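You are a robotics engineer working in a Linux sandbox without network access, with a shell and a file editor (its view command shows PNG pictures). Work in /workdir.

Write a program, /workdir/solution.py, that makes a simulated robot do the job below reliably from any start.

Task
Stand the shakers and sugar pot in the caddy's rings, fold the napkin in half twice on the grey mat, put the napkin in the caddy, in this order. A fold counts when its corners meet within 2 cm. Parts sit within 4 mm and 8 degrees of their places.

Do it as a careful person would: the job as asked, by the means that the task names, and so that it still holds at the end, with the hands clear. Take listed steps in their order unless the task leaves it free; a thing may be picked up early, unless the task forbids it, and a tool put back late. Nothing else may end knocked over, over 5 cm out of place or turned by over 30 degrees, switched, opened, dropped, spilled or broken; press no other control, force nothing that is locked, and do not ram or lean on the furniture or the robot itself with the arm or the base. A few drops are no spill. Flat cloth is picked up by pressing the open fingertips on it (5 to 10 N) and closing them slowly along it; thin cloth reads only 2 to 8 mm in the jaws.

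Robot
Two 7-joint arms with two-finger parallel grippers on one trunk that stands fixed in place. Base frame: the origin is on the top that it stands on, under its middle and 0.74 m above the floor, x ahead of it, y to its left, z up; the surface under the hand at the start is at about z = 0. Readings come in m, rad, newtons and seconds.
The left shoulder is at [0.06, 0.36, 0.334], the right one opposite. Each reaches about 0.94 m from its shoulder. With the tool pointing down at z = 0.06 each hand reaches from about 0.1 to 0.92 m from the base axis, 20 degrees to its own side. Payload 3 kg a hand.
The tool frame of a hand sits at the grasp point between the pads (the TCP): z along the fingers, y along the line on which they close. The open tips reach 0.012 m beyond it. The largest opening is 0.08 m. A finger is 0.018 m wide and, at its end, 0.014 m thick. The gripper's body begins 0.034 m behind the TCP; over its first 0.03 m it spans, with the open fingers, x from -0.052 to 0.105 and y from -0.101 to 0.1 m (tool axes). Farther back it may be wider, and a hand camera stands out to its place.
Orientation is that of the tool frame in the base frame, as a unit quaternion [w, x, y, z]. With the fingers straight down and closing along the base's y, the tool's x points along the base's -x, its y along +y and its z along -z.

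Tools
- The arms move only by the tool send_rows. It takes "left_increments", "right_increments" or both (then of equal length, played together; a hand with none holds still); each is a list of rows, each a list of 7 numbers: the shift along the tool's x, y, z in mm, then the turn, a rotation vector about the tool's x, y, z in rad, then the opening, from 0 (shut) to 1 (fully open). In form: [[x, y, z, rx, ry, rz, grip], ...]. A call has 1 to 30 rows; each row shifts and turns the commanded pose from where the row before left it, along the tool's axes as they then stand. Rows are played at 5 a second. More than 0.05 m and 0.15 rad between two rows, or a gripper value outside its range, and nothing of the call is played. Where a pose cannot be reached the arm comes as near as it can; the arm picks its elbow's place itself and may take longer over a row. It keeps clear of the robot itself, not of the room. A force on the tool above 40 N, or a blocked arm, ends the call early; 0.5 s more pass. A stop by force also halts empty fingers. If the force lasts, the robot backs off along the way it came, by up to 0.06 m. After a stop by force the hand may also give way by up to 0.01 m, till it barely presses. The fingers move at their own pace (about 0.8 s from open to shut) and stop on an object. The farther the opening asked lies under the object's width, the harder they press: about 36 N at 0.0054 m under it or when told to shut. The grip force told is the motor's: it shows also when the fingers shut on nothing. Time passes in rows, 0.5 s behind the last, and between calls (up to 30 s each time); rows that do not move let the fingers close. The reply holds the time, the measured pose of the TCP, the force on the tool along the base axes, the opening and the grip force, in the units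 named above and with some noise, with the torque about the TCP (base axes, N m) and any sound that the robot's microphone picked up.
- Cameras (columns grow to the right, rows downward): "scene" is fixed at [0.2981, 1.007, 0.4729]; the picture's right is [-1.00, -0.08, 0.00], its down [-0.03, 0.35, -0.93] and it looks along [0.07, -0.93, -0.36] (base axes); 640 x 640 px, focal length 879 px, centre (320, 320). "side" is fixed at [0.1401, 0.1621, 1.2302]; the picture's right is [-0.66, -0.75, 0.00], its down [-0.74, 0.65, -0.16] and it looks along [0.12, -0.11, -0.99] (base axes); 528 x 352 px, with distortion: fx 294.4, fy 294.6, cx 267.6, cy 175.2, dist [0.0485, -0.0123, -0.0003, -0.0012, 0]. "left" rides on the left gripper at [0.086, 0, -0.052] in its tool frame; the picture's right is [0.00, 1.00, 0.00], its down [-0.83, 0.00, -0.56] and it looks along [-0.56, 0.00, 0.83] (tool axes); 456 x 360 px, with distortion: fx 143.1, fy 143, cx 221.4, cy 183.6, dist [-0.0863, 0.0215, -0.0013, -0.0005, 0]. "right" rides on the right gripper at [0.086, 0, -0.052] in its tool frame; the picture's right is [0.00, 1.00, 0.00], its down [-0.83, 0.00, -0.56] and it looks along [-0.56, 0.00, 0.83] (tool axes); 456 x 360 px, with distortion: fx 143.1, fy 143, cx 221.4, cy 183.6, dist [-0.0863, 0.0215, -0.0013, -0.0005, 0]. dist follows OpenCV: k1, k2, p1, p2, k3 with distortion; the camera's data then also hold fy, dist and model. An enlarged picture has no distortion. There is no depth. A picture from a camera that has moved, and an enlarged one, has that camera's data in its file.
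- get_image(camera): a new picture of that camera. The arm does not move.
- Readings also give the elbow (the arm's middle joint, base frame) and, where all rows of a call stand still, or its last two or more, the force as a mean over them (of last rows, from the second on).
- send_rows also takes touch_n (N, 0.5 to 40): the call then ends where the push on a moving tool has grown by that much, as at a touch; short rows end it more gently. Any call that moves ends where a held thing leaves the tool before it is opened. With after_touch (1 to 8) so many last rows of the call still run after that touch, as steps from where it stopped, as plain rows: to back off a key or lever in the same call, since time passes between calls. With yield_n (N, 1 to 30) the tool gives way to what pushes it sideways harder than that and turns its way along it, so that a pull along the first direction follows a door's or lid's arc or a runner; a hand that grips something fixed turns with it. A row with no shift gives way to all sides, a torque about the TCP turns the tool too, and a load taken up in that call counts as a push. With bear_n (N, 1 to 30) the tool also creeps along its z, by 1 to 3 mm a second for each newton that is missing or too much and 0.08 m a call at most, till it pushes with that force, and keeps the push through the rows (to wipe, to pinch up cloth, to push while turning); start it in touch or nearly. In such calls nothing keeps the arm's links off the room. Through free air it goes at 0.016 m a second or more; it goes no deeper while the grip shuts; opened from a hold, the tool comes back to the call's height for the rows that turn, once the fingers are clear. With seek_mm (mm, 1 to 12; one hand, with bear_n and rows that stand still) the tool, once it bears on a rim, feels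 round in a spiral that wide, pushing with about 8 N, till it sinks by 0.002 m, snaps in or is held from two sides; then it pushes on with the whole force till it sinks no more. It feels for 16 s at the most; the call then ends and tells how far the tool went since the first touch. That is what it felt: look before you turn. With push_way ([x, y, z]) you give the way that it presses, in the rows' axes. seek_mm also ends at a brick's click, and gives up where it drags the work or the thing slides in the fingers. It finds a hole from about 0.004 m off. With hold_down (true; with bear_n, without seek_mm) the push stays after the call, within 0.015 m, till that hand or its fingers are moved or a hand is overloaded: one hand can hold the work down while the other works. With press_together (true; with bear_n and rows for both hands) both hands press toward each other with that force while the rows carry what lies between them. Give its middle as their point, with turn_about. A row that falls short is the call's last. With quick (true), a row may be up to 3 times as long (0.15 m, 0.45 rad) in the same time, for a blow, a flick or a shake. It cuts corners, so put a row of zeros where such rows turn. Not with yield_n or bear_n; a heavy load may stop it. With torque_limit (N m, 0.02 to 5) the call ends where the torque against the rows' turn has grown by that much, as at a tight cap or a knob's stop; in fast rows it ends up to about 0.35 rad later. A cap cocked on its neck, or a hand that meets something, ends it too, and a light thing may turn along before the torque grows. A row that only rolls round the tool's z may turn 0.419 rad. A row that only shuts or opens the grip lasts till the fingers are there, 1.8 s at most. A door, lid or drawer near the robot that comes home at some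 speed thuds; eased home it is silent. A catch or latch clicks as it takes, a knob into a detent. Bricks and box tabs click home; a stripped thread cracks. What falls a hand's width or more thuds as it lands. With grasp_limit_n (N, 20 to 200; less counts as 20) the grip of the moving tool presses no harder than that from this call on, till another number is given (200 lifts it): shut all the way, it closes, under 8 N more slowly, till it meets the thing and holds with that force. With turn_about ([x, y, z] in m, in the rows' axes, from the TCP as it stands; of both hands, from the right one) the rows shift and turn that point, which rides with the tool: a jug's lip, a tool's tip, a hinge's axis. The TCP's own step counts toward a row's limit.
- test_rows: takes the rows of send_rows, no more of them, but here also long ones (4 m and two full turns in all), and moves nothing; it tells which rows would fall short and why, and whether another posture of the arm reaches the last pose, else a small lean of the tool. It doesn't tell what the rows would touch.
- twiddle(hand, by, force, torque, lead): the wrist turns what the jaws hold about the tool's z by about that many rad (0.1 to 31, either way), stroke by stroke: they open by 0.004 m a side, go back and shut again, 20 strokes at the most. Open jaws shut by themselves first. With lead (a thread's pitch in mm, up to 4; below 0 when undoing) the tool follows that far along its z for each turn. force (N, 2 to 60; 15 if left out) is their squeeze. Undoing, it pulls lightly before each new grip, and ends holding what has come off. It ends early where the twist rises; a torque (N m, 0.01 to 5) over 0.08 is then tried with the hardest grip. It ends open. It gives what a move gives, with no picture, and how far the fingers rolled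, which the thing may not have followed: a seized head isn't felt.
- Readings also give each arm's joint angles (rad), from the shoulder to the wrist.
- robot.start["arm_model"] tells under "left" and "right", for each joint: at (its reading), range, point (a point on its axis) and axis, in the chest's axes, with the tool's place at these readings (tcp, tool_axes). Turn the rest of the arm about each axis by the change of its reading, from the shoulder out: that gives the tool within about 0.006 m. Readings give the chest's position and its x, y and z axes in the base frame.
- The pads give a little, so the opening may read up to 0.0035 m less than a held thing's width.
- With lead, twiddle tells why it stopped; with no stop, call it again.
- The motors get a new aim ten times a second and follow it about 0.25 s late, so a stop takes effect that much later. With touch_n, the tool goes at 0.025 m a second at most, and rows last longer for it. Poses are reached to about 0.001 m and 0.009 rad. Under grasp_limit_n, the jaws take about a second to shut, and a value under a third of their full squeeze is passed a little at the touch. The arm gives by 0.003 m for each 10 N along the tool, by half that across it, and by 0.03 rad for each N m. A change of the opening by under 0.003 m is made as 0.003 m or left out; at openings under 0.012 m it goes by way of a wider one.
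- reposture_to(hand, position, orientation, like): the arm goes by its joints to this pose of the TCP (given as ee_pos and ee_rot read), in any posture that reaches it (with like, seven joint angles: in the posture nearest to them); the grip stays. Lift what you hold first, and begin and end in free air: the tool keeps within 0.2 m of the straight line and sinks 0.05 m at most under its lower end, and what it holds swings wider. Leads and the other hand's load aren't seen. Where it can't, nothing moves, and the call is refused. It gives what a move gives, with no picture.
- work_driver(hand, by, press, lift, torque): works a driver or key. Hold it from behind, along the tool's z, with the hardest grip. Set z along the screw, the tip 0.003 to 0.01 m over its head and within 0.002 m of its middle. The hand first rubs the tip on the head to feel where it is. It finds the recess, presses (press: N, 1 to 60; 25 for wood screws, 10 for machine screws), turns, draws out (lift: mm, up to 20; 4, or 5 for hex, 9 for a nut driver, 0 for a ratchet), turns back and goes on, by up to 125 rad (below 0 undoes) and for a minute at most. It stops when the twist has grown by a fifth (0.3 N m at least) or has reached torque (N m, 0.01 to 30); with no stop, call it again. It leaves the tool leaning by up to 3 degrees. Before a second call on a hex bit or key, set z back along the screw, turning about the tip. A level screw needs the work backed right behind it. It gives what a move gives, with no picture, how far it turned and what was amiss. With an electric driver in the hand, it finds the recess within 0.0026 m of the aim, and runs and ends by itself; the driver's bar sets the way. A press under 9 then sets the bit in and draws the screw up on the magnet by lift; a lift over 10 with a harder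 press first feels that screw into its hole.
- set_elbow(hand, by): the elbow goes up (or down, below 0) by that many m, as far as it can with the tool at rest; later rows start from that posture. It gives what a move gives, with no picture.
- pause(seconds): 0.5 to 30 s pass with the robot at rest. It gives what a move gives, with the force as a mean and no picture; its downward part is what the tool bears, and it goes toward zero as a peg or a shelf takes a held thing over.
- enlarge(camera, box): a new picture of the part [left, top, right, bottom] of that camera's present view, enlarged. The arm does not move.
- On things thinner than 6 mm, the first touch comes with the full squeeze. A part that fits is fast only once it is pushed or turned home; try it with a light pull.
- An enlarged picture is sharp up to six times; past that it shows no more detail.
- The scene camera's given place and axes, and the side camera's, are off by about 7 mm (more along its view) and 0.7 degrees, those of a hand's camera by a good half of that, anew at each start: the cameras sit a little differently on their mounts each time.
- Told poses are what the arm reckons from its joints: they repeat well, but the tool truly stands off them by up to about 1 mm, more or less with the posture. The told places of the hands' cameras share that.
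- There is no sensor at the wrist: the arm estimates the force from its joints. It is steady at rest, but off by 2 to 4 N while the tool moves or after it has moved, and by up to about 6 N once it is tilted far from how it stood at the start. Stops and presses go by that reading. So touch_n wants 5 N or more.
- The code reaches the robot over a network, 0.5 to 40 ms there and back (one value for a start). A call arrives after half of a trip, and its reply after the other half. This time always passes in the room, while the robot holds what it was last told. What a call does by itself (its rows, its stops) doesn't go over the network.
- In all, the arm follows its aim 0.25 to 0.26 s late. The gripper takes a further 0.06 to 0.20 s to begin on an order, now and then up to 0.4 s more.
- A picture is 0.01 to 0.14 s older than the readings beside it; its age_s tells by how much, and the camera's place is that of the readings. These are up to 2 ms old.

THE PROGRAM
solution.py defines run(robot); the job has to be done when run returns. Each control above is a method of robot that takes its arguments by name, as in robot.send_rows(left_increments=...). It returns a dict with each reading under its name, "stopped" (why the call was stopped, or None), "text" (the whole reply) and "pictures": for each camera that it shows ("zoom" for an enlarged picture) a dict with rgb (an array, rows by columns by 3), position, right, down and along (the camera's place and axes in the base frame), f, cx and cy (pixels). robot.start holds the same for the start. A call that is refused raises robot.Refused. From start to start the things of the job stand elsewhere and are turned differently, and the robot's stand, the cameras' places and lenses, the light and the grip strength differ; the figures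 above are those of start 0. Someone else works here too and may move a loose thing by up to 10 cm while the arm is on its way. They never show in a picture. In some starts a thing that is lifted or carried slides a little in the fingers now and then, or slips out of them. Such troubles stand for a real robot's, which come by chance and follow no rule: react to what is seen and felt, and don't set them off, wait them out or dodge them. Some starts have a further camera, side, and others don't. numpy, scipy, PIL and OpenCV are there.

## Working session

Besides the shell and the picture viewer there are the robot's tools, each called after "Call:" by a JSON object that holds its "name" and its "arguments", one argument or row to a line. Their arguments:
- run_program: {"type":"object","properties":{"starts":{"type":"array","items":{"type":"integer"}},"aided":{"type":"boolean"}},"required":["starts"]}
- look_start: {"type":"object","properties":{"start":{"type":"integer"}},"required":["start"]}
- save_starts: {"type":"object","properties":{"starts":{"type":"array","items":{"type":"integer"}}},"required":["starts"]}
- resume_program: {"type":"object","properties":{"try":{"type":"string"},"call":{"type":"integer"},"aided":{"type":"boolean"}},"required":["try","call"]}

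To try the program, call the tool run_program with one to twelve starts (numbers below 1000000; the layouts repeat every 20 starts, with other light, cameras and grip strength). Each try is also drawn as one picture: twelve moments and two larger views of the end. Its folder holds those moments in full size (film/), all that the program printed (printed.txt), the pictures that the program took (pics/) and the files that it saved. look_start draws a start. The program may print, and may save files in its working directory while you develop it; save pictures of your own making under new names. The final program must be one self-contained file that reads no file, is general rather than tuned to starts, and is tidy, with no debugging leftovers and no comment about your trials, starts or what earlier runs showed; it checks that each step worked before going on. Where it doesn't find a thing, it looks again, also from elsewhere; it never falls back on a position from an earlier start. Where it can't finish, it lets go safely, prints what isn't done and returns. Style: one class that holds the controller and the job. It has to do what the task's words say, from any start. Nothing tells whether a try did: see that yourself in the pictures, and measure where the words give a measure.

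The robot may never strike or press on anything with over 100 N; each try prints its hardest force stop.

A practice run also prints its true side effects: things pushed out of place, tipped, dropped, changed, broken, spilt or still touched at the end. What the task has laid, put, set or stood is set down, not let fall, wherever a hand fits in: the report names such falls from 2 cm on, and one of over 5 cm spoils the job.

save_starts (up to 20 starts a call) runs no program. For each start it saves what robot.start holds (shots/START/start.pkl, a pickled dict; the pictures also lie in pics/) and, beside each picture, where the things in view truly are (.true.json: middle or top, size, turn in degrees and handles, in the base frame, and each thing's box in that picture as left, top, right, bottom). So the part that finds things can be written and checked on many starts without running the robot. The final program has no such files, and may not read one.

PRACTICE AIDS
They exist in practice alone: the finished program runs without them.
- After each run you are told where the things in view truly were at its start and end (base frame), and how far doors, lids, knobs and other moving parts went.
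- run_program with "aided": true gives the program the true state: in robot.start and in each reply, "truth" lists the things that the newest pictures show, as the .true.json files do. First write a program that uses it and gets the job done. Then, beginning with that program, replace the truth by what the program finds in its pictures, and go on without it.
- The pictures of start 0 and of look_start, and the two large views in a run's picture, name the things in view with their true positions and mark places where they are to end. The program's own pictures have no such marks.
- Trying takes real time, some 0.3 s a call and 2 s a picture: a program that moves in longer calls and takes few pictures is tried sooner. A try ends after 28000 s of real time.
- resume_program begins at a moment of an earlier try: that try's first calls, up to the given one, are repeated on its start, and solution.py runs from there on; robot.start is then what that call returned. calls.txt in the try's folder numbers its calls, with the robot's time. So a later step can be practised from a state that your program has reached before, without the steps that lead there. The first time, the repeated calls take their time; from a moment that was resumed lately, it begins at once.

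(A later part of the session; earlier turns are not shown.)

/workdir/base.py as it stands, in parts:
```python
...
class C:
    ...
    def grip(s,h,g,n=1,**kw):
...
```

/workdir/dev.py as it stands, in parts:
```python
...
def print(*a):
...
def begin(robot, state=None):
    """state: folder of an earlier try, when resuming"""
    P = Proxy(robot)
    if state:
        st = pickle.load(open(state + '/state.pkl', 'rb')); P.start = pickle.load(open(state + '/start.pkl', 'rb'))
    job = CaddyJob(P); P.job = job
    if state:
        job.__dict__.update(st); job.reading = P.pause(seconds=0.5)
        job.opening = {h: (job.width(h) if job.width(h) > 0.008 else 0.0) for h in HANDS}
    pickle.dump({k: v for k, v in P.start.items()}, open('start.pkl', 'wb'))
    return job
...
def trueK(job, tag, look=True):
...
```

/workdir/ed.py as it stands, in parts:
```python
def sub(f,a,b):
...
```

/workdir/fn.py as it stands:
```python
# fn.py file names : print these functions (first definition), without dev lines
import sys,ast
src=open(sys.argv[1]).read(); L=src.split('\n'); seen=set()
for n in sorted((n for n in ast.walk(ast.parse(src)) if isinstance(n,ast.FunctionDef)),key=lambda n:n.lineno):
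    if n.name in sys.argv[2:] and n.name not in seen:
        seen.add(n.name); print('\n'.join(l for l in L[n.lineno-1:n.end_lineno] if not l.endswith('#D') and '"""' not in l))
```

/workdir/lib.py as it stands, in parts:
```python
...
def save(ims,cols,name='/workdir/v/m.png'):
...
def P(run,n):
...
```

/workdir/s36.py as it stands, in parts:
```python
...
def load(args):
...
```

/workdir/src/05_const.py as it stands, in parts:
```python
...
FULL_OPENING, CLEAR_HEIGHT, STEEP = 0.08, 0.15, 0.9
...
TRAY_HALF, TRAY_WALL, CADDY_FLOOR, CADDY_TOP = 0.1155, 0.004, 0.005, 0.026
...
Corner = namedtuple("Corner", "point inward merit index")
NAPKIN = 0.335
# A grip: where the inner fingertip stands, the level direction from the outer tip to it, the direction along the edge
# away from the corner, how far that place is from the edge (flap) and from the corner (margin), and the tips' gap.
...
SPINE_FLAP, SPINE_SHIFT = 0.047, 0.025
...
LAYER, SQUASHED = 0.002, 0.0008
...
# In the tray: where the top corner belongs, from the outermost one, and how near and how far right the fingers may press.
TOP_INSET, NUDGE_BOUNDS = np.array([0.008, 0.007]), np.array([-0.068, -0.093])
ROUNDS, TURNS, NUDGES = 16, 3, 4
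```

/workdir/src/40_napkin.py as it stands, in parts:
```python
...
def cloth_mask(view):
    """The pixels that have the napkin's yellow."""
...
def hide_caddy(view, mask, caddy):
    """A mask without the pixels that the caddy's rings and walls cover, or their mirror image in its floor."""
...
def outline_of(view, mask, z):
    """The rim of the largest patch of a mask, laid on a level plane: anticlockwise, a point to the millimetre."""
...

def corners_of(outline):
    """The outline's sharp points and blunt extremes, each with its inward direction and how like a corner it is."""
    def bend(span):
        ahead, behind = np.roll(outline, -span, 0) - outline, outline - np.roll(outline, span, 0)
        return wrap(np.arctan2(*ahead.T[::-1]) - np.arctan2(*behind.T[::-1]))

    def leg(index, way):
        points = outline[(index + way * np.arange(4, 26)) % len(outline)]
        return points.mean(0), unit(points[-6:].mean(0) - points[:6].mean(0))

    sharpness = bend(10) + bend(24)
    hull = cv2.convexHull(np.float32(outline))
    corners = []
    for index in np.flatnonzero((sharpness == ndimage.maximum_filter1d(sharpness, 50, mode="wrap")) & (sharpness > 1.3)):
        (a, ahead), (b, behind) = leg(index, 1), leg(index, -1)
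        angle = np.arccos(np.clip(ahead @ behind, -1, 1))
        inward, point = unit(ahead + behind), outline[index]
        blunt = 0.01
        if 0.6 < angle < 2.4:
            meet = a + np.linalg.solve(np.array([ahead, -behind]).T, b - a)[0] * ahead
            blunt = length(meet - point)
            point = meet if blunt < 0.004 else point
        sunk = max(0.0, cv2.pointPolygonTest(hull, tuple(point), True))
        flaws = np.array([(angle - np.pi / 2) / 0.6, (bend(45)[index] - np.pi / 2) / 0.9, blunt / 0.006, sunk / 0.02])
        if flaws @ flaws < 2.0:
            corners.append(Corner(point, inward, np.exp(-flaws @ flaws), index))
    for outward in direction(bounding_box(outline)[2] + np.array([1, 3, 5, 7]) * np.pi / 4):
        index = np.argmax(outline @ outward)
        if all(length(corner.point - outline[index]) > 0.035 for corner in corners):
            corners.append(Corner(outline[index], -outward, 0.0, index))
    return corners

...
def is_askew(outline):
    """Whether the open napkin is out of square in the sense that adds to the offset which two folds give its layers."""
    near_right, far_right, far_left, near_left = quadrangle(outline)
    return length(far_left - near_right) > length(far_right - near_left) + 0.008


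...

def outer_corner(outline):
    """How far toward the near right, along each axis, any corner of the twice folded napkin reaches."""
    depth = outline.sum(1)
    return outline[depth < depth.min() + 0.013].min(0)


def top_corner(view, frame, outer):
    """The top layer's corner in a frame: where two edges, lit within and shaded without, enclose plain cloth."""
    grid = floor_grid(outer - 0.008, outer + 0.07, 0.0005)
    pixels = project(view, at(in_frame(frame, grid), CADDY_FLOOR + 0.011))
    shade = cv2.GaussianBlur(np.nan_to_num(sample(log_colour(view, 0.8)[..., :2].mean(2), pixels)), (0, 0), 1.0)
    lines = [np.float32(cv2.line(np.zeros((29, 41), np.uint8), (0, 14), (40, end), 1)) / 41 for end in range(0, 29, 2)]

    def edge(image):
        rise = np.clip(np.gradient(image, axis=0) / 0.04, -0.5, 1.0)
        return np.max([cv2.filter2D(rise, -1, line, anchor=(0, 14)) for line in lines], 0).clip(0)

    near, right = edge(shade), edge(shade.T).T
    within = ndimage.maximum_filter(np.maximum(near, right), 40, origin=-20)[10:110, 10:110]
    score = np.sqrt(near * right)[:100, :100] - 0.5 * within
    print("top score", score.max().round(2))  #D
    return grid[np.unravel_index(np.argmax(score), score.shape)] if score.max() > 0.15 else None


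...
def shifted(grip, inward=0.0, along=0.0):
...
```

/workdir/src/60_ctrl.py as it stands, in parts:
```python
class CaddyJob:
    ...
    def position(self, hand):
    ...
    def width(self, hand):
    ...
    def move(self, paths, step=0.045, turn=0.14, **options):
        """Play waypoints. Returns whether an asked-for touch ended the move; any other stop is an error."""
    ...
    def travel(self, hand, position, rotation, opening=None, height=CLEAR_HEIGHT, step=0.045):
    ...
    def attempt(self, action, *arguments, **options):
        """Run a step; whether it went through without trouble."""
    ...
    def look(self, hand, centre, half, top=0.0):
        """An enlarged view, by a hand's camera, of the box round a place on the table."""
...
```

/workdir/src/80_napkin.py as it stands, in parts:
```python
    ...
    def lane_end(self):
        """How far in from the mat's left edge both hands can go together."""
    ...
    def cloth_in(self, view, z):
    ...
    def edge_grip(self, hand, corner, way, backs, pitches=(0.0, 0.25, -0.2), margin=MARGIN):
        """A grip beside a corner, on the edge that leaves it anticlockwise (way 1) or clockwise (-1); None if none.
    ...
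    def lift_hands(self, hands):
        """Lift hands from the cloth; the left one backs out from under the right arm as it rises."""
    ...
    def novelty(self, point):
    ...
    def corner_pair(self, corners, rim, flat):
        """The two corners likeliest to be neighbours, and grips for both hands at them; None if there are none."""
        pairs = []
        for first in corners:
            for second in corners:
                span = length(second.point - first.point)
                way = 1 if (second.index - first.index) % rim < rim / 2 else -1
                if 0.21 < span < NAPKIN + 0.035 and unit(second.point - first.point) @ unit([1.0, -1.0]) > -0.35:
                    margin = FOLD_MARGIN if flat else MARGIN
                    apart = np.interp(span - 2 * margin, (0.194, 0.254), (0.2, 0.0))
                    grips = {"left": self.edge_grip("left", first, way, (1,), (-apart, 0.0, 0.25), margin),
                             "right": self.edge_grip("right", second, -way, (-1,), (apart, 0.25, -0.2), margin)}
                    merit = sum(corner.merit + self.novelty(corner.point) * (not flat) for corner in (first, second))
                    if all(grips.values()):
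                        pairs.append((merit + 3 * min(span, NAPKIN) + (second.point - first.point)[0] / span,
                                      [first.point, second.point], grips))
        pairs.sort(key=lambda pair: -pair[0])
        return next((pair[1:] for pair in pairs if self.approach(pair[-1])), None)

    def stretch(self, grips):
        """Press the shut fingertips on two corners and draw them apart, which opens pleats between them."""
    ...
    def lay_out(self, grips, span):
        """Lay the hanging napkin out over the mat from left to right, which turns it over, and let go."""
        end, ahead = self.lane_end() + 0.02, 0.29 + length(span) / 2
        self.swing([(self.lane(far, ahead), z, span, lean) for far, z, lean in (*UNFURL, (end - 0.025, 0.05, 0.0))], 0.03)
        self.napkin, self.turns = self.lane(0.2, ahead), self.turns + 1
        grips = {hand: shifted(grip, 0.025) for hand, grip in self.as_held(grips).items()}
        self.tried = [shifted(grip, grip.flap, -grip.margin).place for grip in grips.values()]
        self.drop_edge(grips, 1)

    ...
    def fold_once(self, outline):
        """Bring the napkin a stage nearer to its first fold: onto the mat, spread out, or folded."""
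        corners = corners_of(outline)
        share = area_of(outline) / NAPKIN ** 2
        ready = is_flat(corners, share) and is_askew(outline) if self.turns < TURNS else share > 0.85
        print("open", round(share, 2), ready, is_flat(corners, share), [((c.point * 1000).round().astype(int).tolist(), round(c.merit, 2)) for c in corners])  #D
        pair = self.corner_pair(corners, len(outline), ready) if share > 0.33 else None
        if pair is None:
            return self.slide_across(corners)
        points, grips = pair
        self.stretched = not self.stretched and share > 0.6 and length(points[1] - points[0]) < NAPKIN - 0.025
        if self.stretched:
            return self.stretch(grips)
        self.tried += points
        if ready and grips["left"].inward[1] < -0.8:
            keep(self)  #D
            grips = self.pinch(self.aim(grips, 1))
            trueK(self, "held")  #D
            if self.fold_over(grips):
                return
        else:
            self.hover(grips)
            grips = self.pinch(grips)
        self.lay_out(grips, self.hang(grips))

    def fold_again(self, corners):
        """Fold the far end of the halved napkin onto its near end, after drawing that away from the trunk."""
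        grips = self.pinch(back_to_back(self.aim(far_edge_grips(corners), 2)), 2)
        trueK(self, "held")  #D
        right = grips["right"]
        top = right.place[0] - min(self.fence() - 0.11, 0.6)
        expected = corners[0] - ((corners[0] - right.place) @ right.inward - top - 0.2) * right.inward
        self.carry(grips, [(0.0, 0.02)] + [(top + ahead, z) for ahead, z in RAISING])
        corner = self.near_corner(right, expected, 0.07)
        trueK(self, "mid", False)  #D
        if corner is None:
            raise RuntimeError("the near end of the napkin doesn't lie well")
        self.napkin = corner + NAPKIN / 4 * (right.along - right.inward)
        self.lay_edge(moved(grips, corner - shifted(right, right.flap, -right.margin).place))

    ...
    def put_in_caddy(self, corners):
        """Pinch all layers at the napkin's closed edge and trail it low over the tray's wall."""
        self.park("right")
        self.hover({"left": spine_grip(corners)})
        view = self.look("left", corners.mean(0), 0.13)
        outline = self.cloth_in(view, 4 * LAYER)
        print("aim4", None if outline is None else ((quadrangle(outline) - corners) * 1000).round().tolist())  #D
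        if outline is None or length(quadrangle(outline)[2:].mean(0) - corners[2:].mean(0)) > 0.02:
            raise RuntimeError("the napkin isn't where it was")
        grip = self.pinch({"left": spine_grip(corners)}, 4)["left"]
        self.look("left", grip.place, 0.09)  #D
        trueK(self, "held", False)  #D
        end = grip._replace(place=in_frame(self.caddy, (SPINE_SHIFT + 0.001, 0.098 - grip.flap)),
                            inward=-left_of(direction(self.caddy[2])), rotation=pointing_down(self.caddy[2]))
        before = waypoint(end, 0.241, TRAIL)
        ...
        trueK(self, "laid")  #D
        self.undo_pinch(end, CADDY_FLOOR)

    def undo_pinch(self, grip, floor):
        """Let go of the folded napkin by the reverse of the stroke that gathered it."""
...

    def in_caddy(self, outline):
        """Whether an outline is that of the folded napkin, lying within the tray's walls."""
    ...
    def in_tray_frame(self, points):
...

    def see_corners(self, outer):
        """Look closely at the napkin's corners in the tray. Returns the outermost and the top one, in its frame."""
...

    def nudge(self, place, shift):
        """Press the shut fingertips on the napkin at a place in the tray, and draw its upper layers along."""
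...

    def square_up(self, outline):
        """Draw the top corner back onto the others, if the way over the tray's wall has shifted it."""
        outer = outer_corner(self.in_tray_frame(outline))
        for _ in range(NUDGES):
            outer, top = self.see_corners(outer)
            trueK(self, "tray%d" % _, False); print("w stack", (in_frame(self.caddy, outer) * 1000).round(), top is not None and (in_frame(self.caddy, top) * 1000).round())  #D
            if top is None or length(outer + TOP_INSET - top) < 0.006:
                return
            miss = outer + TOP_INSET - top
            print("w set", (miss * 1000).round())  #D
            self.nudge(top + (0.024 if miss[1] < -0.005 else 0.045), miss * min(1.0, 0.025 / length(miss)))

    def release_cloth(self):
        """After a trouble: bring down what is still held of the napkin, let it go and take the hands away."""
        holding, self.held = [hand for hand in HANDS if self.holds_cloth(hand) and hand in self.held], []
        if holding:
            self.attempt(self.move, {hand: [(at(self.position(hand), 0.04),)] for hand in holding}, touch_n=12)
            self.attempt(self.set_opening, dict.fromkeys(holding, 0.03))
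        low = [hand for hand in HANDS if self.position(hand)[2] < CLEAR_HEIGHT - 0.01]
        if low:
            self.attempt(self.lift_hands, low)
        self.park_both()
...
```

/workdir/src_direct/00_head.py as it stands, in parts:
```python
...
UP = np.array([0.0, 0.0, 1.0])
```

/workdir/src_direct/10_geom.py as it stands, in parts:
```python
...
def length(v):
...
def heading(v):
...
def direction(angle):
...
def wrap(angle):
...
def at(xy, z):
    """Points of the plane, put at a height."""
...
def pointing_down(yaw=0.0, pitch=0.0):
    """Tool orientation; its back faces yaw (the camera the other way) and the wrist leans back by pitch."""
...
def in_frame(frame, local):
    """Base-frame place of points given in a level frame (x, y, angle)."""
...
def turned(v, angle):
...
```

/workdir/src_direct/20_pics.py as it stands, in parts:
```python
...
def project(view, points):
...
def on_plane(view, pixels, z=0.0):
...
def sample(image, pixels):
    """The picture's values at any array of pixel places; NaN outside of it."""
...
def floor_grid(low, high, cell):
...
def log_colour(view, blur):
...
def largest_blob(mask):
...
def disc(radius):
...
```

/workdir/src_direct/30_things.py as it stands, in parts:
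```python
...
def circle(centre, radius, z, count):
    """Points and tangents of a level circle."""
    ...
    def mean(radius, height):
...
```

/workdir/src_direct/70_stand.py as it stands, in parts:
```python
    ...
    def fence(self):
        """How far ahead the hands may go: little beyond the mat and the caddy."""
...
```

```bash
cd /workdir; python3 - <<'E'
from ed import sub
sub('40_napkin.py','length(far_right - near_left) + 0.008','length(far_right - near_left) - 0.003')
sub('80_napkin.py','end, ahead = self.lane_end() + 0.02, 0.29 + length(span) / 2','end, ahead = self.lane_end() + 0.02, min(0.29, self.fence() - 0.415) + length(span) / 2')
sub('80_napkin.py','''                    grips = {"left": self.edge_grip("left", first, way, (1,), (-apart, 0.0, 0.25), margin),
                             "right": self.edge_grip("right", second, -way, (-1,), (apart, 0.25, -0.2), margin)}
                    merit = sum(corner.merit + self.novelty(corner.point) * (not flat) for corner in (first, second))
                    if all(grips.values()):
                        pairs.append((merit + 3 * min(span, NAPKIN) + (second.point - first.point)[0] / span,
                                      [first.point, second.point], grips))
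''','''                    merit = sum(corner.merit + self.novelty(corner.point) * (not flat) for corner in (first, second))
                    merit += 3 * min(span, NAPKIN) + (second.point - first.point)[0] / span
                    for lean in (0.0, 0.25):
                        grips = {"left": self.edge_grip("left", first, way, (1,), (-apart - lean, 0.0, 0.25), margin),
                                 "right": self.edge_grip("right", second, -way, (-1,), (apart, 0.25, -0.2), margin)}
                        if all(grips.values()):
                            pairs.append((merit - 0.1 * lean, [first.point, second.point], grips))
''')
E
cat > mkcv.py <<'E'
from lib import *
import re,ast,sys
from s36 import load
D=[]
for run in sys.argv[1:]:
    for d,V,K1,K2,K3,E,L in load([run]):
        cad=pickle.load(open(d+'/state.pkl','rb'))['caddy']; Ks=[K for t,K in E if re.match(r'tray\d',t)]
        for K,i in zip(Ks,[k for k,l in enumerate(L) if re.search(r'K tray\d',l)]):
            ns=[int(re.match(r'\[(\d+)',l).group(1)) for l in L[:i] if '   pic ' in l][-2:]
            D.append((d[14:].replace('start','')+':'+L[i].split('tray')[1][0],[P(d[14:],n) for n in ns],K/1000,cad))
pickle.dump(D,open('cv2.pkl','wb')); print(len(D))
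E
python3 mkcv.py 149 150 152
cat > det5.py <<'E'
from lib import *
D=pickle.load(open('cv2.pkl','rb')); bad=[]; E=[]
def tf(p,cad): return turned(p-cad[:2],-cad[2])
for n,V,K,cad in D:
    o=outline_of(V[0],hide_caddy(V[0],cloth_mask(V[0]),cad),0.008); outer=outer_corner(tf(o,cad)); t=top_corner(V[1],cad,outer)
    e=None if t is None else (in_frame(cad,t)-K[3,:2])*1000
    if e is None or np.abs(e).max()>6: bad.append((n,V,K,cad,outer,t)); print(n,e,end='; ')
print(len(bad),len(D)); ims=[]
seen=set()
for n,V,K,cad,outer,t in bad:
    if n.split(':')[0] in seen and '152_161' not in n: continue
    seen.add(n.split(':')[0])
    g=floor_grid(outer-0.012,outer+0.068,0.0003)
    for v in V:
        im=np.nan_to_num(sample(v['rgb'],project(v,at(in_frame(cad,g),0.013)))); im=np.uint8(np.clip(im*200/np.percentile(im[100:,100:,0],90),0,255)).copy()
        px=lambda p:tuple(int(x) for x in ((p-g[0,0])/0.0003)[::-1])
        for k,c in zip(K,'ABCD'):
            q=px(tf(on_plane(v,project(v,k[None]),0.013)[0],cad)); cv2.circle(im,q,2,(255,0,0) if c=='D' else (0,0,255),-1)
        if t is not None: cv2.circle(im,px(t),4,(0,255,0),1)
        cv2.putText(im,n,(3,260),0,.45,(0,0,0)); ims.append(im)
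save(ims[:24],6)
E
python3 det5.py
```

```text
106
top score 0.73
top score 0.59
top score 0.55
top score 0.68
top score 0.75
top score 0.71
top score 0.75
top score 0.49
top score 0.54
top score 0.56
top score 0.53
top score 0.52
top score 0.63
top score 0.67
top score 0.72
top score 0.57
top score 0.5
top score 0.6
top score 0.55
top score 0.49
top score 0.47
149_81:0 [-10.22   1.9 ]; top score 0.47
top score 0.41
149_82:0 [-2.31 10.04]; top score 0.55
top score 0.69
top score 0.71
top score 0.46
149_83:0 [ 6.05 -1.31]; top score 0.44
149_83:1 [ 8.45 -1.35]; top score 0.52
149_83:2 [ 8.27 -1.03]; top score 0.83
149_83:3 [ 7.03 -3.18]; top score 0.79
149_83:4 [ 6.22 -2.22]; top score 0.79
top score 0.65
top score 0.57
top score 0.6
top score 0.76
top score 0.73
top score 0.69
top score 0.53
top score 0.51
149_86:1 [-24.3  -4.6]; top score 0.58
149_86:2 [-13.3   20.76]; top score 0.7
top score 0.53
top score 0.59
top score 0.77
top score 0.78
top score 0.83
top score 0.61
top score 0.61
top score 0.46
top score 0.56
top score 0.5
top score 0.42
top score 0.65
150_91:0 [-28.97  -6.51]; top score 0.61
150_91:1 [-35.    -6.89]; top score 0.64
150_91:2 [-40.08  -8.87]; top score 0.57
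150_91:3 [-48.32  -8.99]; top score 0.71
top score 0.69
top score 0.63
top score 0.73
top score 0.65
top score 0.72
top score 0.67
top score 0.75
top score 0.65
top score 0.66
top score 0.43
150_97:0 [-6.84 16.7 ]; top score 0.47
150_97:1 [-8.   10.93]; top score 0.57
top score 0.63
top score 0.72
top score 0.8
top score 0.44
152_150:0 [-3.97 15.99]; top score 0.51
152_150:1 [-3.64 13.25]; top score 0.49
152_150:2 [-5.3  14.69]; top score 0.56
152_150:3 [-4.63 14.11]; top score 0.69
top score 0.61
top score 0.52
152_152:0 [-6.15 14.28]; top score 0.46
152_152:1 [-6.48 14.22]; top score 0.53
152_152:2 [-5.56 12.76]; top score 0.71
top score 0.74
top score 0.62
top score 0.72
top score 0.75
top score 0.66
top score 0.44
152_157:0 [-4.17 -7.82]; top score 0.44
152_157:1 [-4.05 -8.21]; top score 0.63
top score 0.57
152_158:1 [ -1.31 -14.7 ]; top score 0.58
top score 0.7
top score 0.77
152_159:0 [-30.93 -10.23]; top score 0.75
152_159:1 [-40.48 -10.17]; top score 0.73
152_159:2 [-50.37 -11.35]; top score 0.59
152_159:3 [-55.41  -8.92]; top score 0.73
top score 0.45
152_160:1 [ -4.06 -15.48]; top score 0.72
top score 0.47
top score 0.64
top score 0.45
152_161:1 [-2.75 24.7 ]; top score 0.44
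152_161:2 [-8.73 28.37]; top score 0.51
32 106
```

View /workdir/v/m.png

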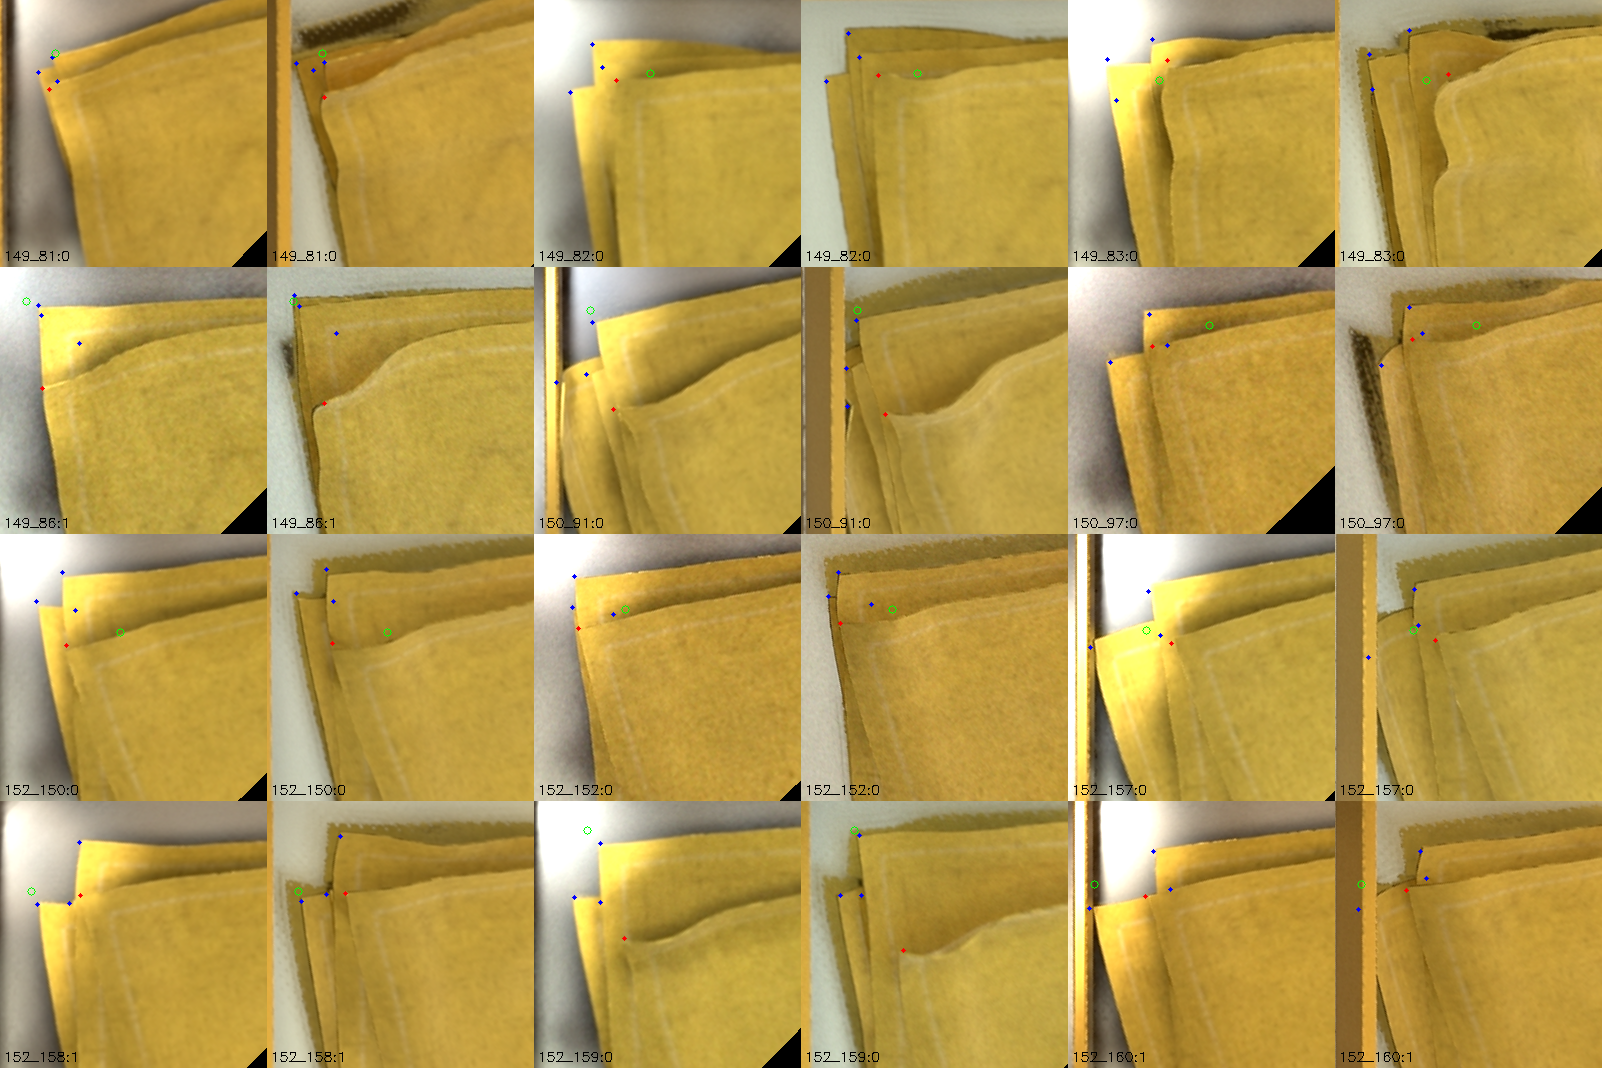

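```bash
cd /workdir; cat > det6.py <<'E'
from lib import *
D=pickle.load(open('cv2.pkl','rb'))
def tf(p,cad): return turned(p-cad[:2],-cad[2])
ims=[]
for n,V,K,cad in D:
    if n not in ('149_81:0','149_83:0','150_91:0','150_97:0','152_152:0','152_159:0','152_160:1','152_161:1','150_88:0'): continue
    o=outline_of(V[0],hide_caddy(V[0],cloth_mask(V[0]),cad),0.008); outer=outer_corner(tf(o,cad))
    g=floor_grid(outer-0.012,outer+0.068,0.0003)
    for v in V:
        c=np.nan_to_num(sample(log_colour(v,1.5),project(v,at(in_frame(cad,g),0.013)))); t=c[...,2]-c[...,:2].mean(2)
        r=cv2.GaussianBlur(t,(0,0),2)-cv2.GaussianBlur(t,(0,0),6)
        im=np.uint8(np.clip(100+r*2500,0,255)); cv2.putText(im,n,(3,260),0,.45,255); ims.append(im)
save(ims,6)
E
python3 det6.py
```

```text
(no output)
```

View /workdir/v/m.png

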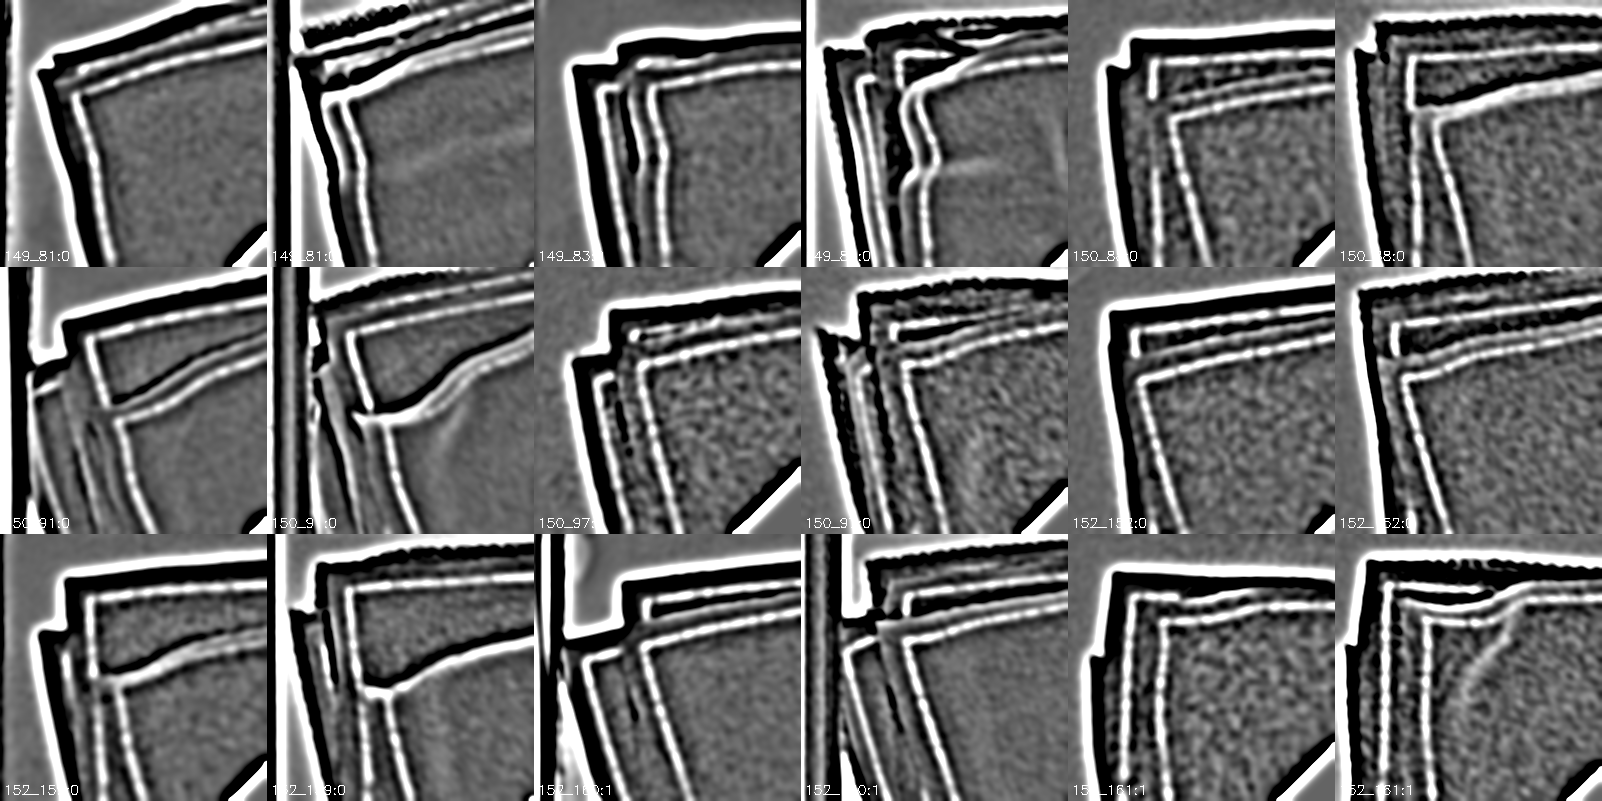

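```bash
cd /workdir; cat > s57.py <<'E'
import sys,re,numpy as np
from s36 import load
R=[]
for run in sys.argv[1:]:
    for d,V,K1,K2,K3,E,L in load([run]):
        tags=[t for t,_ in E]
        if 'before' not in tags or np.abs(K2-K2[0]).max()>35: continue
        b=tags.index('before'); i=[k for k,l in enumerate(L) if 'K before' in l][0]
        w=float([l for l in L[:i] if 'w pinch' in l][-1].split('[')[-1][:-1])*1000
        pr=eval([l for l in L[:i] if '] press' in l][-1].split('press')[1].replace('np.float64',''))[-1]
        K=[K for t,K in E[b:] if t=='seen2']; P=[K for t,K in E[:b] if t=='seen2'][-1]
        if not K: continue
        S=((K[0]-K[0][0])-(P-P[0]))[1:,:2].ravel(); R.append([int(run),w,pr[0]*1000,pr[1],*S])
R=np.array(R); np.set_printoptions(linewidth=200,suppress=True); print(len(R))
for k,n in ((1,'w'),(2,'z'),(3,'F')):
    q=np.quantile(R[:,k],[0,.15,.3,.5,.75,1])
    for a,b in zip(q,q[1:]):
        g=R[(R[:,k]>=a)&(R[:,k]<=b)]; print(n,'%.1f-%.1f'%(a,b),len(g),'w %.1f'%g[:,1].mean(),g[:,4:].mean(0).round(),g[:,4:].std(0).round(),'Cy>12: %.2f'%(g[:,7]>12).mean())
E
python3 s57.py 131 132 133 135 136 137 138 139 140 141 143 144 146 147 148 149 150 152
```

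```text
75
w 2.5-2.9 12 w 2.8 [-6. 12. -8. 16. -9. 16.] [ 4.  8.  4.  9.  8. 10.] Cy>12: 0.50
w 2.9-3.1 17 w 3.1 [-3.  8. -4.  8. -5.  9.] [4. 6. 4. 6. 9. 7.] Cy>12: 0.24
w 3.1-3.2 24 w 3.2 [-2.  6. -4.  7. -2.  8.] [3. 4. 3. 6. 9. 7.] Cy>12: 0.21
w 3.2-3.6 28 w 3.4 [-3.  6. -3.  8. -2.  9.] [2. 4. 3. 6. 8. 7.] Cy>12: 0.29
w 3.6-9.0 24 w 4.3 [-3.  7. -4.  7. -2.  9.] [3. 5. 4. 6. 7. 7.] Cy>12: 0.21
z 13.3-14.0 13 w 3.6 [-3.  8. -5.  9. -4. 10.] [2. 5. 3. 7. 8. 7.] Cy>12: 0.38
z 14.0-14.2 16 w 3.5 [-2.  6. -4.  8.  2.  9.] [ 2.  5.  3.  6. 10.  6.] Cy>12: 0.25
z 14.2-14.4 24 w 3.6 [-3.  7. -4.  9. -4. 10.] [3. 5. 4. 7. 9. 8.] Cy>12: 0.21
z 14.4-14.6 25 w 3.3 [-4.  8. -5. 11. -6. 12.] [4. 7. 4. 7. 7. 9.] Cy>12: 0.36
z 14.6-16.2 26 w 3.3 [-4.  9. -5.  9. -4. 10.] [4. 7. 4. 8. 7. 8.] Cy>12: 0.23
F 5.5-8.0 12 w 3.6 [-4.  8. -4.  6. -4.  6.] [ 4.  6.  4.  7. 10.  7.] Cy>12: 0.17
F 8.0-9.0 11 w 3.8 [-3.  8. -6.  9. -3. 12.] [3. 5. 4. 5. 9. 5.] Cy>12: 0.27
F 9.0-9.7 17 w 3.3 [-4.  9. -5. 11. -6. 14.] [4. 7. 5. 9. 9. 9.] Cy>12: 0.41
F 9.7-10.6 21 w 3.4 [-3.  7. -4.  9. -2.  9.] [3. 6. 4. 7. 8. 7.] Cy>12: 0.33
F 10.6-12.6 21 w 3.5 [-2.  7. -3.  9. -3.  9.] [3. 6. 4. 7. 8. 8.] Cy>12: 0.19
```

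```bash
cd /workdir; cat > det7.py <<'E'
from lib import *
D=pickle.load(open('cv2.pkl','rb'))
def tf(p,cad): return turned(p-cad[:2],-cad[2])
def hem_corner(view, frame, outer, T=0.02, R=5, z=0.014):
    grid = floor_grid(outer - 0.004, outer + 0.075, 0.0004)
    colour = sample(log_colour(view, 1.5), project(view, at(in_frame(frame, grid), z)))
    pale = np.nan_to_num(colour[..., 2] - colour[..., :2].mean(2))
    hem = cv2.GaussianBlur(pale, (0, 0), 1.5) - cv2.GaussianBlur(pale, (0, 0), 4.5)
    plain = ndimage.distance_transform_edt(np.pad(hem < T, 1))[1:-1,1:-1] > R
    plain &= pale < np.median(pale[90:150,90:150]) + 0.5
    inner = largest_blob(plain)
    places = grid[inner]
    return places[np.argmin(places.sum(1))] - R*0.0004, inner, hem
if __name__=='__main__':
  O=[outer_corner(tf(outline_of(V[0],hide_caddy(V[0],cloth_mask(V[0]),cad),0.008),cad)) for n,V,K,cad in D]
  for T in (0.012,0.016,0.02,0.026):
    for R in (4,6,8):
      E=np.array([(hem_corner(V[0],cad,o,T,R)[0]-tf(K[3,:2],cad))*1000 for (n,V,K,cad),o in zip(D,O)]); m=np.median(E,0); e=np.abs(E-m).max(1)
      print(T,R,m.round(1),np.percentile(e,[50,90]).round(1),(e>5).sum(),[D[i][0] for i in np.flatnonzero(e>7)][:9])
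E
python3 fn.py src/20_pics.py largest_blob opened closed; python3 det7.py
```

```text
def largest_blob(mask):
    labels, count = ndimage.label(mask)
    if count == 0:
        return mask
    return labels == 1 + np.argmax(np.bincount(labels.ravel())[1:])
def opened(mask, radius):
    return cv2.morphologyEx(np.uint8(mask), cv2.MORPH_OPEN, disc(radius)) > 0
def closed(mask, radius):
    return cv2.morphologyEx(np.uint8(mask), cv2.MORPH_CLOSE, disc(radius)) > 0
0.012 4 [5.4 9.4] [2. 4.] 4 ['150_91:3', '152_159:2', '152_159:3']
0.012 6 [5.6 9.7] [2.1 5.2] 12 ['149_80:0', '149_80:4', '149_86:4', '150_91:3', '152_152:1', '152_152:2', '152_156:1', '152_159:2', '152_159:3']
0.012 8 [ 5.9 10.3] [ 2.9 26.3] 34 ['149_76:3', '149_78:1', '149_78:3', '149_80:0', '149_80:1', '149_80:2', '149_80:3', '149_80:4', '149_86:0']
0.016 4 [5.4 9.4] [2.  3.7] 4 ['150_91:3', '152_159:2', '152_159:3']
0.016 6 [5.5 9.4] [2.  4.1] 5 ['150_91:3', '152_159:2', '152_159:3']
0.016 8 [5.6 9.8] [2.1 5.5] 14 ['149_80:1', '149_86:5', '150_91:3', '150_97:0', '152_156:0', '152_159:2', '152_159:3', '152_161:1', '152_161:2']
0.02 4 [5.3 9.4] [1.9 3.9] 6 ['150_91:2', '150_91:3', '152_159:2', '152_159:3']
0.02 6 [5.4 9.4] [2.  3.8] 5 ['150_91:3', '152_159:2', '152_159:3']
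0.02 8 [5.4 9.6] [2.1 4.1] 6 ['150_91:3', '152_159:2', '152_159:3']
0.026 4 [5.2 9.3] [1.9 4.4] 7 ['149_78:2', '150_91:2', '150_91:3', '150_95:0', '152_159:2', '152_159:3']
0.026 6 [5.3 9.4] [1.9 3.9] 5 ['150_91:3', '152_159:2', '152_159:3']
0.026 8 [5.4 9.4] [2.  4.3] 8 ['150_91:3', '152_159:2', '152_159:3']
```

```bash
cd /workdir; cat > det8.py <<'E'
from lib import *
D=pickle.load(open('cv2.pkl','rb'))
def tf(p,cad): return turned(p-cad[:2],-cad[2])
def tips_of(outline,span=5,lim=0.8):
    ahead, behind = np.roll(outline, -span, 0) - outline, outline - np.roll(outline, span, 0)
    bend = wrap(np.arctan2(*ahead.T[::-1]) - np.arctan2(*behind.T[::-1]))
    depth = outline.sum(1) - outline.sum(1).min()
    sharp = (bend == ndimage.maximum_filter1d(bend, 7, mode="wrap")) & (bend > lim) & (depth < 0.025)
    return outline[sharp | (depth == 0)]
for n,V,K,cad in D:
    if n[:3]=='149' or n[-1] not in '02': continue
    o=tf(outline_of(V[0],hide_caddy(V[0],cloth_mask(V[0]),cad),0.008),cad); T=tips_of(o); k=tf(K[:,:2],cad); f=lambda p:'(%3d,%3d)'%tuple((p-k[0])*1000)
    print(n.ljust(10),'B',f(k[1]),'C',f(k[2]),'D',f(k[3]),'| right',f(T[T[:,1].argmin()]),'near',f(T[T[:,0].argmin()]),'outer',f(outer_corner(o)),len(T))
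E
python3 det8.py
```

```text
150_88:0   B (  1, 12) C ( -8,  6) D (  9, 10) | right (  0,  0) near ( -8,  8) outer ( -8,  0) 2
150_89:0   B (  1,  9) C (-10,  2) D (  6,  3) | right (  1,  0) near ( -9,  3) outer (-12,  0) 2
150_90:0   B (  0,  9) C ( -9,  3) D (  5,  6) | right (  2,  1) near ( -6,  5) outer ( -8,  1) 2
150_91:0   B (  0,  8) C (-15,  9) D (  9, 16) | right ( -2,  5) near (-14, 12) outer (-20,  4) 2
150_91:2   B (  0,  8) C (-14,  9) D ( 21, 17) | right ( -1,  4) near (-13, 12) outer (-18,  4) 3
150_92:0   B ( -1, 10) C (-11,  9) D (  1, 11) | right (  1,  2) near ( -8, 11) outer (-10,  1) 2
150_93:0   B (  0,  3) C (-20, 14) D (-22, 26) | right (  1,  0) near (-20, 14) outer (-22,  0) 2
150_93:2   B (  2,  0) C (-12,  2) D ( -7,  6) | right (-14,  0) near (-14,  0) outer (-17, -1) 1
150_94:0   B ( -1,  9) C (-11, 10) D (  1, 11) | right (  0,  0) near (-10, 11) outer (-12,  0) 2
150_95:0   B (  0, 12) C (-15, 22) D ( -6, 27) | right (  0,  0) near (-14, 22) outer (-17,  0) 2
150_96:0   B (  3,  8) C ( -1,  7) D ( 11,  2) | right (  1,  1) near (  1,  1) outer ( -1,  1) 1
150_97:0   B ( -4, 17) C (-14, 11) D ( -4, 12) | right (  0,  0) near (-14, 11) outer (-16,  0) 2
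150_98:0   B (  1,  8) C ( -2, -2) D ( 14,  3) | right (  0, -2) near (  0, -2) outer ( -2, -2) 1
150_99:0   B (  1,  8) C (-20, -5) D (  0, -3) | right (-18, -4) near (-18, -4) outer (-22, -4) 1
152_150:0  B (  2, 12) C ( -9,  7) D ( 12,  9) | right (  2,  1) near ( -6,  9) outer ( -8,  1) 2
152_150:2  B (  1, 11) C (-12, -1) D (  1, -7) | right (  3, -7) near (-10,  0) outer (-13, -7) 2
152_151:0  B (  4,  9) C ( -7,  7) D ( 10,  8) | right (  1,  1) near ( -6,  8) outer ( -8,  0) 2
152_152:0  B (  1, 13) C (-10,  0) D (  5,  2) | right ( -8,  1) near ( -8,  1) outer (-10,  0) 1
152_152:2  B (  0,  6) C (-10, -9) D (  4, -9) | right ( -9, -8) near ( -9, -8) outer (-12, -9) 1
152_154:0  B (  1, 14) C ( -3,  4) D ( 19,  5) | right (  0,  0) near (  0,  0) outer ( -4,  0) 1
152_155:0  B (  0, 12) C (-24, 13) D ( -6, 12) | right (  0,  1) near (-23, 14) outer (-23,  0) 2
152_156:0  B (  3, 15) C ( -5,  6) D ( 25,  3) | right (  1,  2) near ( -4,  8) outer ( -5,  1) 2
152_157:0  B ( -1, 21) C (-15, 17) D (  0, 23) | right ( -2,  4) near (-17, 18) outer (-21,  4) 3
152_158:0  B (  0, 10) C (-10, 10) D ( 15, 11) | right (  0,  1) near ( -9, 11) outer (-10,  1) 2
152_158:2  B (  0,  9) C (-22, 14) D ( -8, 18) | right (  0,  1) near (-21, 16) outer (-22,  0) 2
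152_159:0  B (  1,  8) C (-16,  7) D ( 10, 14) | right (  1,  0) near (-14,  8) outer (-16,  0) 3
152_159:2  B (  1,  8) C (-16,  7) D ( 30, 16) | right (  1,  0) near (-15,  8) outer (-16,  0) 3
152_160:0  B ( -4, 27) C (-13, 26) D (  4, 25) | right (  0,  6) near (-13, 27) outer (-15,  6) 2
152_160:2  B ( -4, 25) C (-20, 24) D ( -5, 24) | right (  0,  5) near (-20, 26) outer (-22,  5) 2
152_161:0  B (  2, 11) C (-26,  7) D ( -7,  1) | right (  2,  0) near (-24,  7) outer (-25,  5) 2
152_161:2  B (  5,  2) C (-21, -9) D (-10,-14) | right ( -9,-13) near (-20, -7) outer (-21,-13) 2
```

```bash
cd /workdir; python3 - <<'E'
from ed import sub
import re
s=open('src/40_napkin.py').read()
a=s.index('def outer_corner'); m=re.search(r'\n\n\ndef ',s[s.index('def top_corner'):]); b=s.index('def top_corner')+m.start() if m else len(s)
print(s[a:b][:400]); print('....',s[b-200:b+100])
s=s[:a]+'''def stack_tips(outline):
    """The corners that stand out at the near right of an outline, one for each layer that shows."""
    bend, depth = bend_of(outline, 5), outline.sum(1) - outline.sum(1).min()
    sharp = (bend == ndimage.maximum_filter1d(bend, 7, mode="wrap")) & (bend > 0.8)
    return outline[sharp & (depth < 0.025) | (depth == 0)]


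def top_corner(view, frame, outer):
    """The near right corner of the top layer, in a frame: that of the plain field within its pale hem seam."""
    cell = 0.0004
    grid = floor_grid(outer - 0.004, outer + 0.08, cell)
    colour = sample(log_colour(view, 1.5), project(view, at(in_frame(frame, grid), CADDY_FLOOR + 0.009)))
    pale = np.nan_to_num(colour[..., 2] - colour[..., :2].mean(2))
    seam = cv2.GaussianBlur(pale, (0, 0), 1.5) - cv2.GaussianBlur(pale, (0, 0), 4.5) > 0.018
    plain = ndimage.binary_erosion(~seam & (pale < np.median(pale[90:150, 90:150]) + 0.5), disc(5))
    field = grid[largest_blob(plain)]
    return field[np.argmin(field.sum(1))] - 5 * cell - HEM if len(field) * cell ** 2 > 0.0006 else None'''+s[b:]
if not s.endswith('\n'): s+='\n'
s=s.replace('''    def bend(span):
        ahead, behind = np.roll(outline, -span, 0) - outline, outline - np.roll(outline, span, 0)
        return wrap(np.arctan2(*ahead.T[::-1]) - np.arctan2(*behind.T[::-1]))

''','').replace('bend(10) + bend(24)','bend_of(outline, 10) + bend_of(outline, 24)').replace('''        flaws = np.array([(angle - np.pi / 2) / 0.6, (bend(45)[index] - np.pi / 2) / 0.9, blunt / 0.006, sunk / 0.02])''','''        flaws = np.array([angle - np.pi / 2, bend_of(outline, 45)[index] - np.pi / 2, blunt, sunk])
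        flaws /= (0.6, 0.9, 0.006, 0.02)''')
s=s.replace('def corners_of(outline):','''def bend_of(outline, span):
    """By how much an outline turns at each point, between the points so many steps before and behind it."""
    ahead, behind = np.roll(outline, -span, 0) - outline, outline - np.roll(outline, span, 0)
    return wrap(np.arctan2(*ahead.T[::-1]) - np.arctan2(*behind.T[::-1]))


def corners_of(outline):''')
open('src/40_napkin.py','w').write(s)
sub('05_const.py','NAPKIN = 0.335\n','''# The napkin's side, and where the corner of its hem seam shows, from the cloth's corner.
NAPKIN, HEM = 0.335, np.array([0.0055, 0.0095])
''')
sub('05_const.py','TOP_INSET, NUDGE_BOUNDS = np.array([0.008, 0.007])','TOP_INSET, NUDGE_BOUNDS = np.array([0.007, 0.007])')
sub('05_const.py','ROUNDS, TURNS, NUDGES = 16, 3, 4','ROUNDS, TURNS, NUDGES = 18, 3, 6\nTHIN_PINCH = 0.0029')
s=open('src/80_napkin.py').read()
a=s.index('    def see_corners'); b=s.index('    def nudge')
s=s[:a]+'''    def see_corners(self, near):
        """Look closely at the stack of corners in the tray. Returns its tips and its top corner, in the tray's frame."""
        inward, corner = direction(self.caddy[2] + np.pi / 4), in_frame(self.caddy, near)
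        self.travel("right", at(corner + 0.086 * inward, 0.105), pointing_down(heading(inward)), FULL_OPENING, 0.105)
        view = self.look("right", corner + 0.02 * inward, 0.055, 0.02)
        outline = self.cloth_in(view, CADDY_FLOOR + 0.003)
        if outline is None:
            raise RuntimeError("the napkin isn't where it was")
        tips = stack_tips(self.in_tray_frame(outline))
        return tips, top_corner(view, self.caddy, tips.min(0))

'''+s[b:]
a=s.index('    def square_up'); b=s.index('    def release_cloth')
s=s[:a]+'''    def square_up(self, outline):
        """Draw the upper corners back onto the lower ones, if the way over the tray's wall has shifted them."""
        tips, draws = stack_tips(self.in_tray_frame(outline)), 0
        for _ in range(NUDGES):
            tips, top = self.see_corners(tips.min(0))
            trueK(self, "tray%d" % _, False); print("w stack", (in_frame(self.caddy, tips) * 1000).round().tolist(), top is not None and (in_frame(self.caddy, top) * 1000).round())  #D
            if top is None:
                return
            fan = tips[tips[:, 0].argmin()] - tips[tips[:, 1].argmin()]
            miss = tips.min(0) + TOP_INSET - [0.0, min(0.8 * max(0.0, fan[1] - 0.01), 0.012)] - top
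            if fan[0] < -0.014 and draws < 2 and miss[1] > -0.008:
                draws += 1
                print("w set far")  #D
                self.nudge(tips.min(0) + [0.1, 0.035], np.array([0.012, 0.0]))
            elif length(miss) > 0.006:
                print("w set", (miss * 1000).round())  #D
                self.nudge(top + (0.024 if miss[1] < -0.005 else 0.045), miss * min(1.0, 0.025 / length(miss)))
            else:
                return

'''+s[b:]
a=s.index('    def undo_pinch'); b=s.index('    def in_caddy')
s=s[:a]+'''    def undo_pinch(self, grips, layers, wide, floor=0.0):
        """Let go of the cloth by the reverse of the stroke that gathered it."""
        self.held, floor = [], floor + layers * SQUASHED - 0.002
        self.attempt(self.carry, grips, [(0.0, floor + 0.003)] + [(-part * wide / 2, floor, part * wide)
                                                                  for part in (0.0, *np.linspace(0, 1, 12), 1.0)])
        self.move({hand: [(self.position(hand) + z * UP,) for z in (0.01, 0.03)] for hand in grips}, 0.02)
        self.lift_hands(grips)

    def take_again(self, grips, layers):
        """Put down a doubtful pinch, but only once for so many layers. Returns whether it did."""
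        if layers in self.retaken:
            return False
        self.retaken.add(layers)
        self.undo_pinch(grips, layers, grips["left"].flap - 0.003)
        trueK(self, "undone")  #D
        return True

'''+s[b:]
s=s.replace('self.undo_pinch(end, CADDY_FLOOR)','self.undo_pinch({"left": end}, 4, 0.035, CADDY_FLOOR)')
s=s.replace('''        self.look("left", grip.place, 0.09)  #D
        trueK(self, "held", False)  #D
''','''        trueK(self, "held")  #D
        if self.width("left") < THIN_PINCH and self.take_again({"left": grip}, 4):
            return
''')
s=s.replace('(SPINE_SHIFT + 0.001, 0.098 - grip.flap)','(0.016, 0.06)')
s=s.replace('''        trueK(self, "held")  #D
        right = grips["right"]
''','''        right = grips["right"]
        self.look("right", shifted(right, 0.0, -0.02).place, 0.03, 0.05)  #D
        trueK(self, "held", False)  #D
        if FORCE and self.take_again(grips, 2):  #D
            return  #D
''')
open('src/80_napkin.py','w').write(s)
E
grep -n "self.squared" src/60_ctrl.py src/5*.py 2>/dev/null; grep -n "def disc" -A3 src/20_pics.py; grep -n "OVER_RIM =\|before = way" src/*.py
```

```text
def outer_corner(outline):
    """How far toward the near right, along each axis, any corner of the twice folded napkin reaches."""
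    depth = outline.sum(1)
    return outline[depth < depth.min() + 0.013].min(0)


def top_corner(view, frame, outer):
    """The top layer's corner in a frame: where two edges, lit within and shaded without, enclose plain cloth."""
    grid = floor_grid(outer - 0.00
.... ore = np.sqrt(near * right)[:100, :100] - 0.5 * within
    print("top score", score.max().round(2))  #D
    return grid[np.unravel_index(np.argmax(score), score.shape)] if score.max() > 0.15 else None


def edge_offset(view, point, outward, z, reach=0.025):
    """How far beyond a point the cloth en
src/60_ctrl.py:18:        self.stretched = self.squared = False
49:def disc(radius):
50-    return cv2.getStructuringElement(cv2.MORPH_ELLIPSE, (2 * radius + 1, 2 * radius + 1))
51-
52-
src/05_const.py:61:OVER_RIM = ((0.17, 0.075), (0.06, 0.075), (0.03, 0.055), (0.003, 0.025), (0.0, 0.012), (0.0, CADDY_FLOOR + 0.004))
src/80_napkin.py:397:        before = waypoint(end, 0.241, TRAIL)
```

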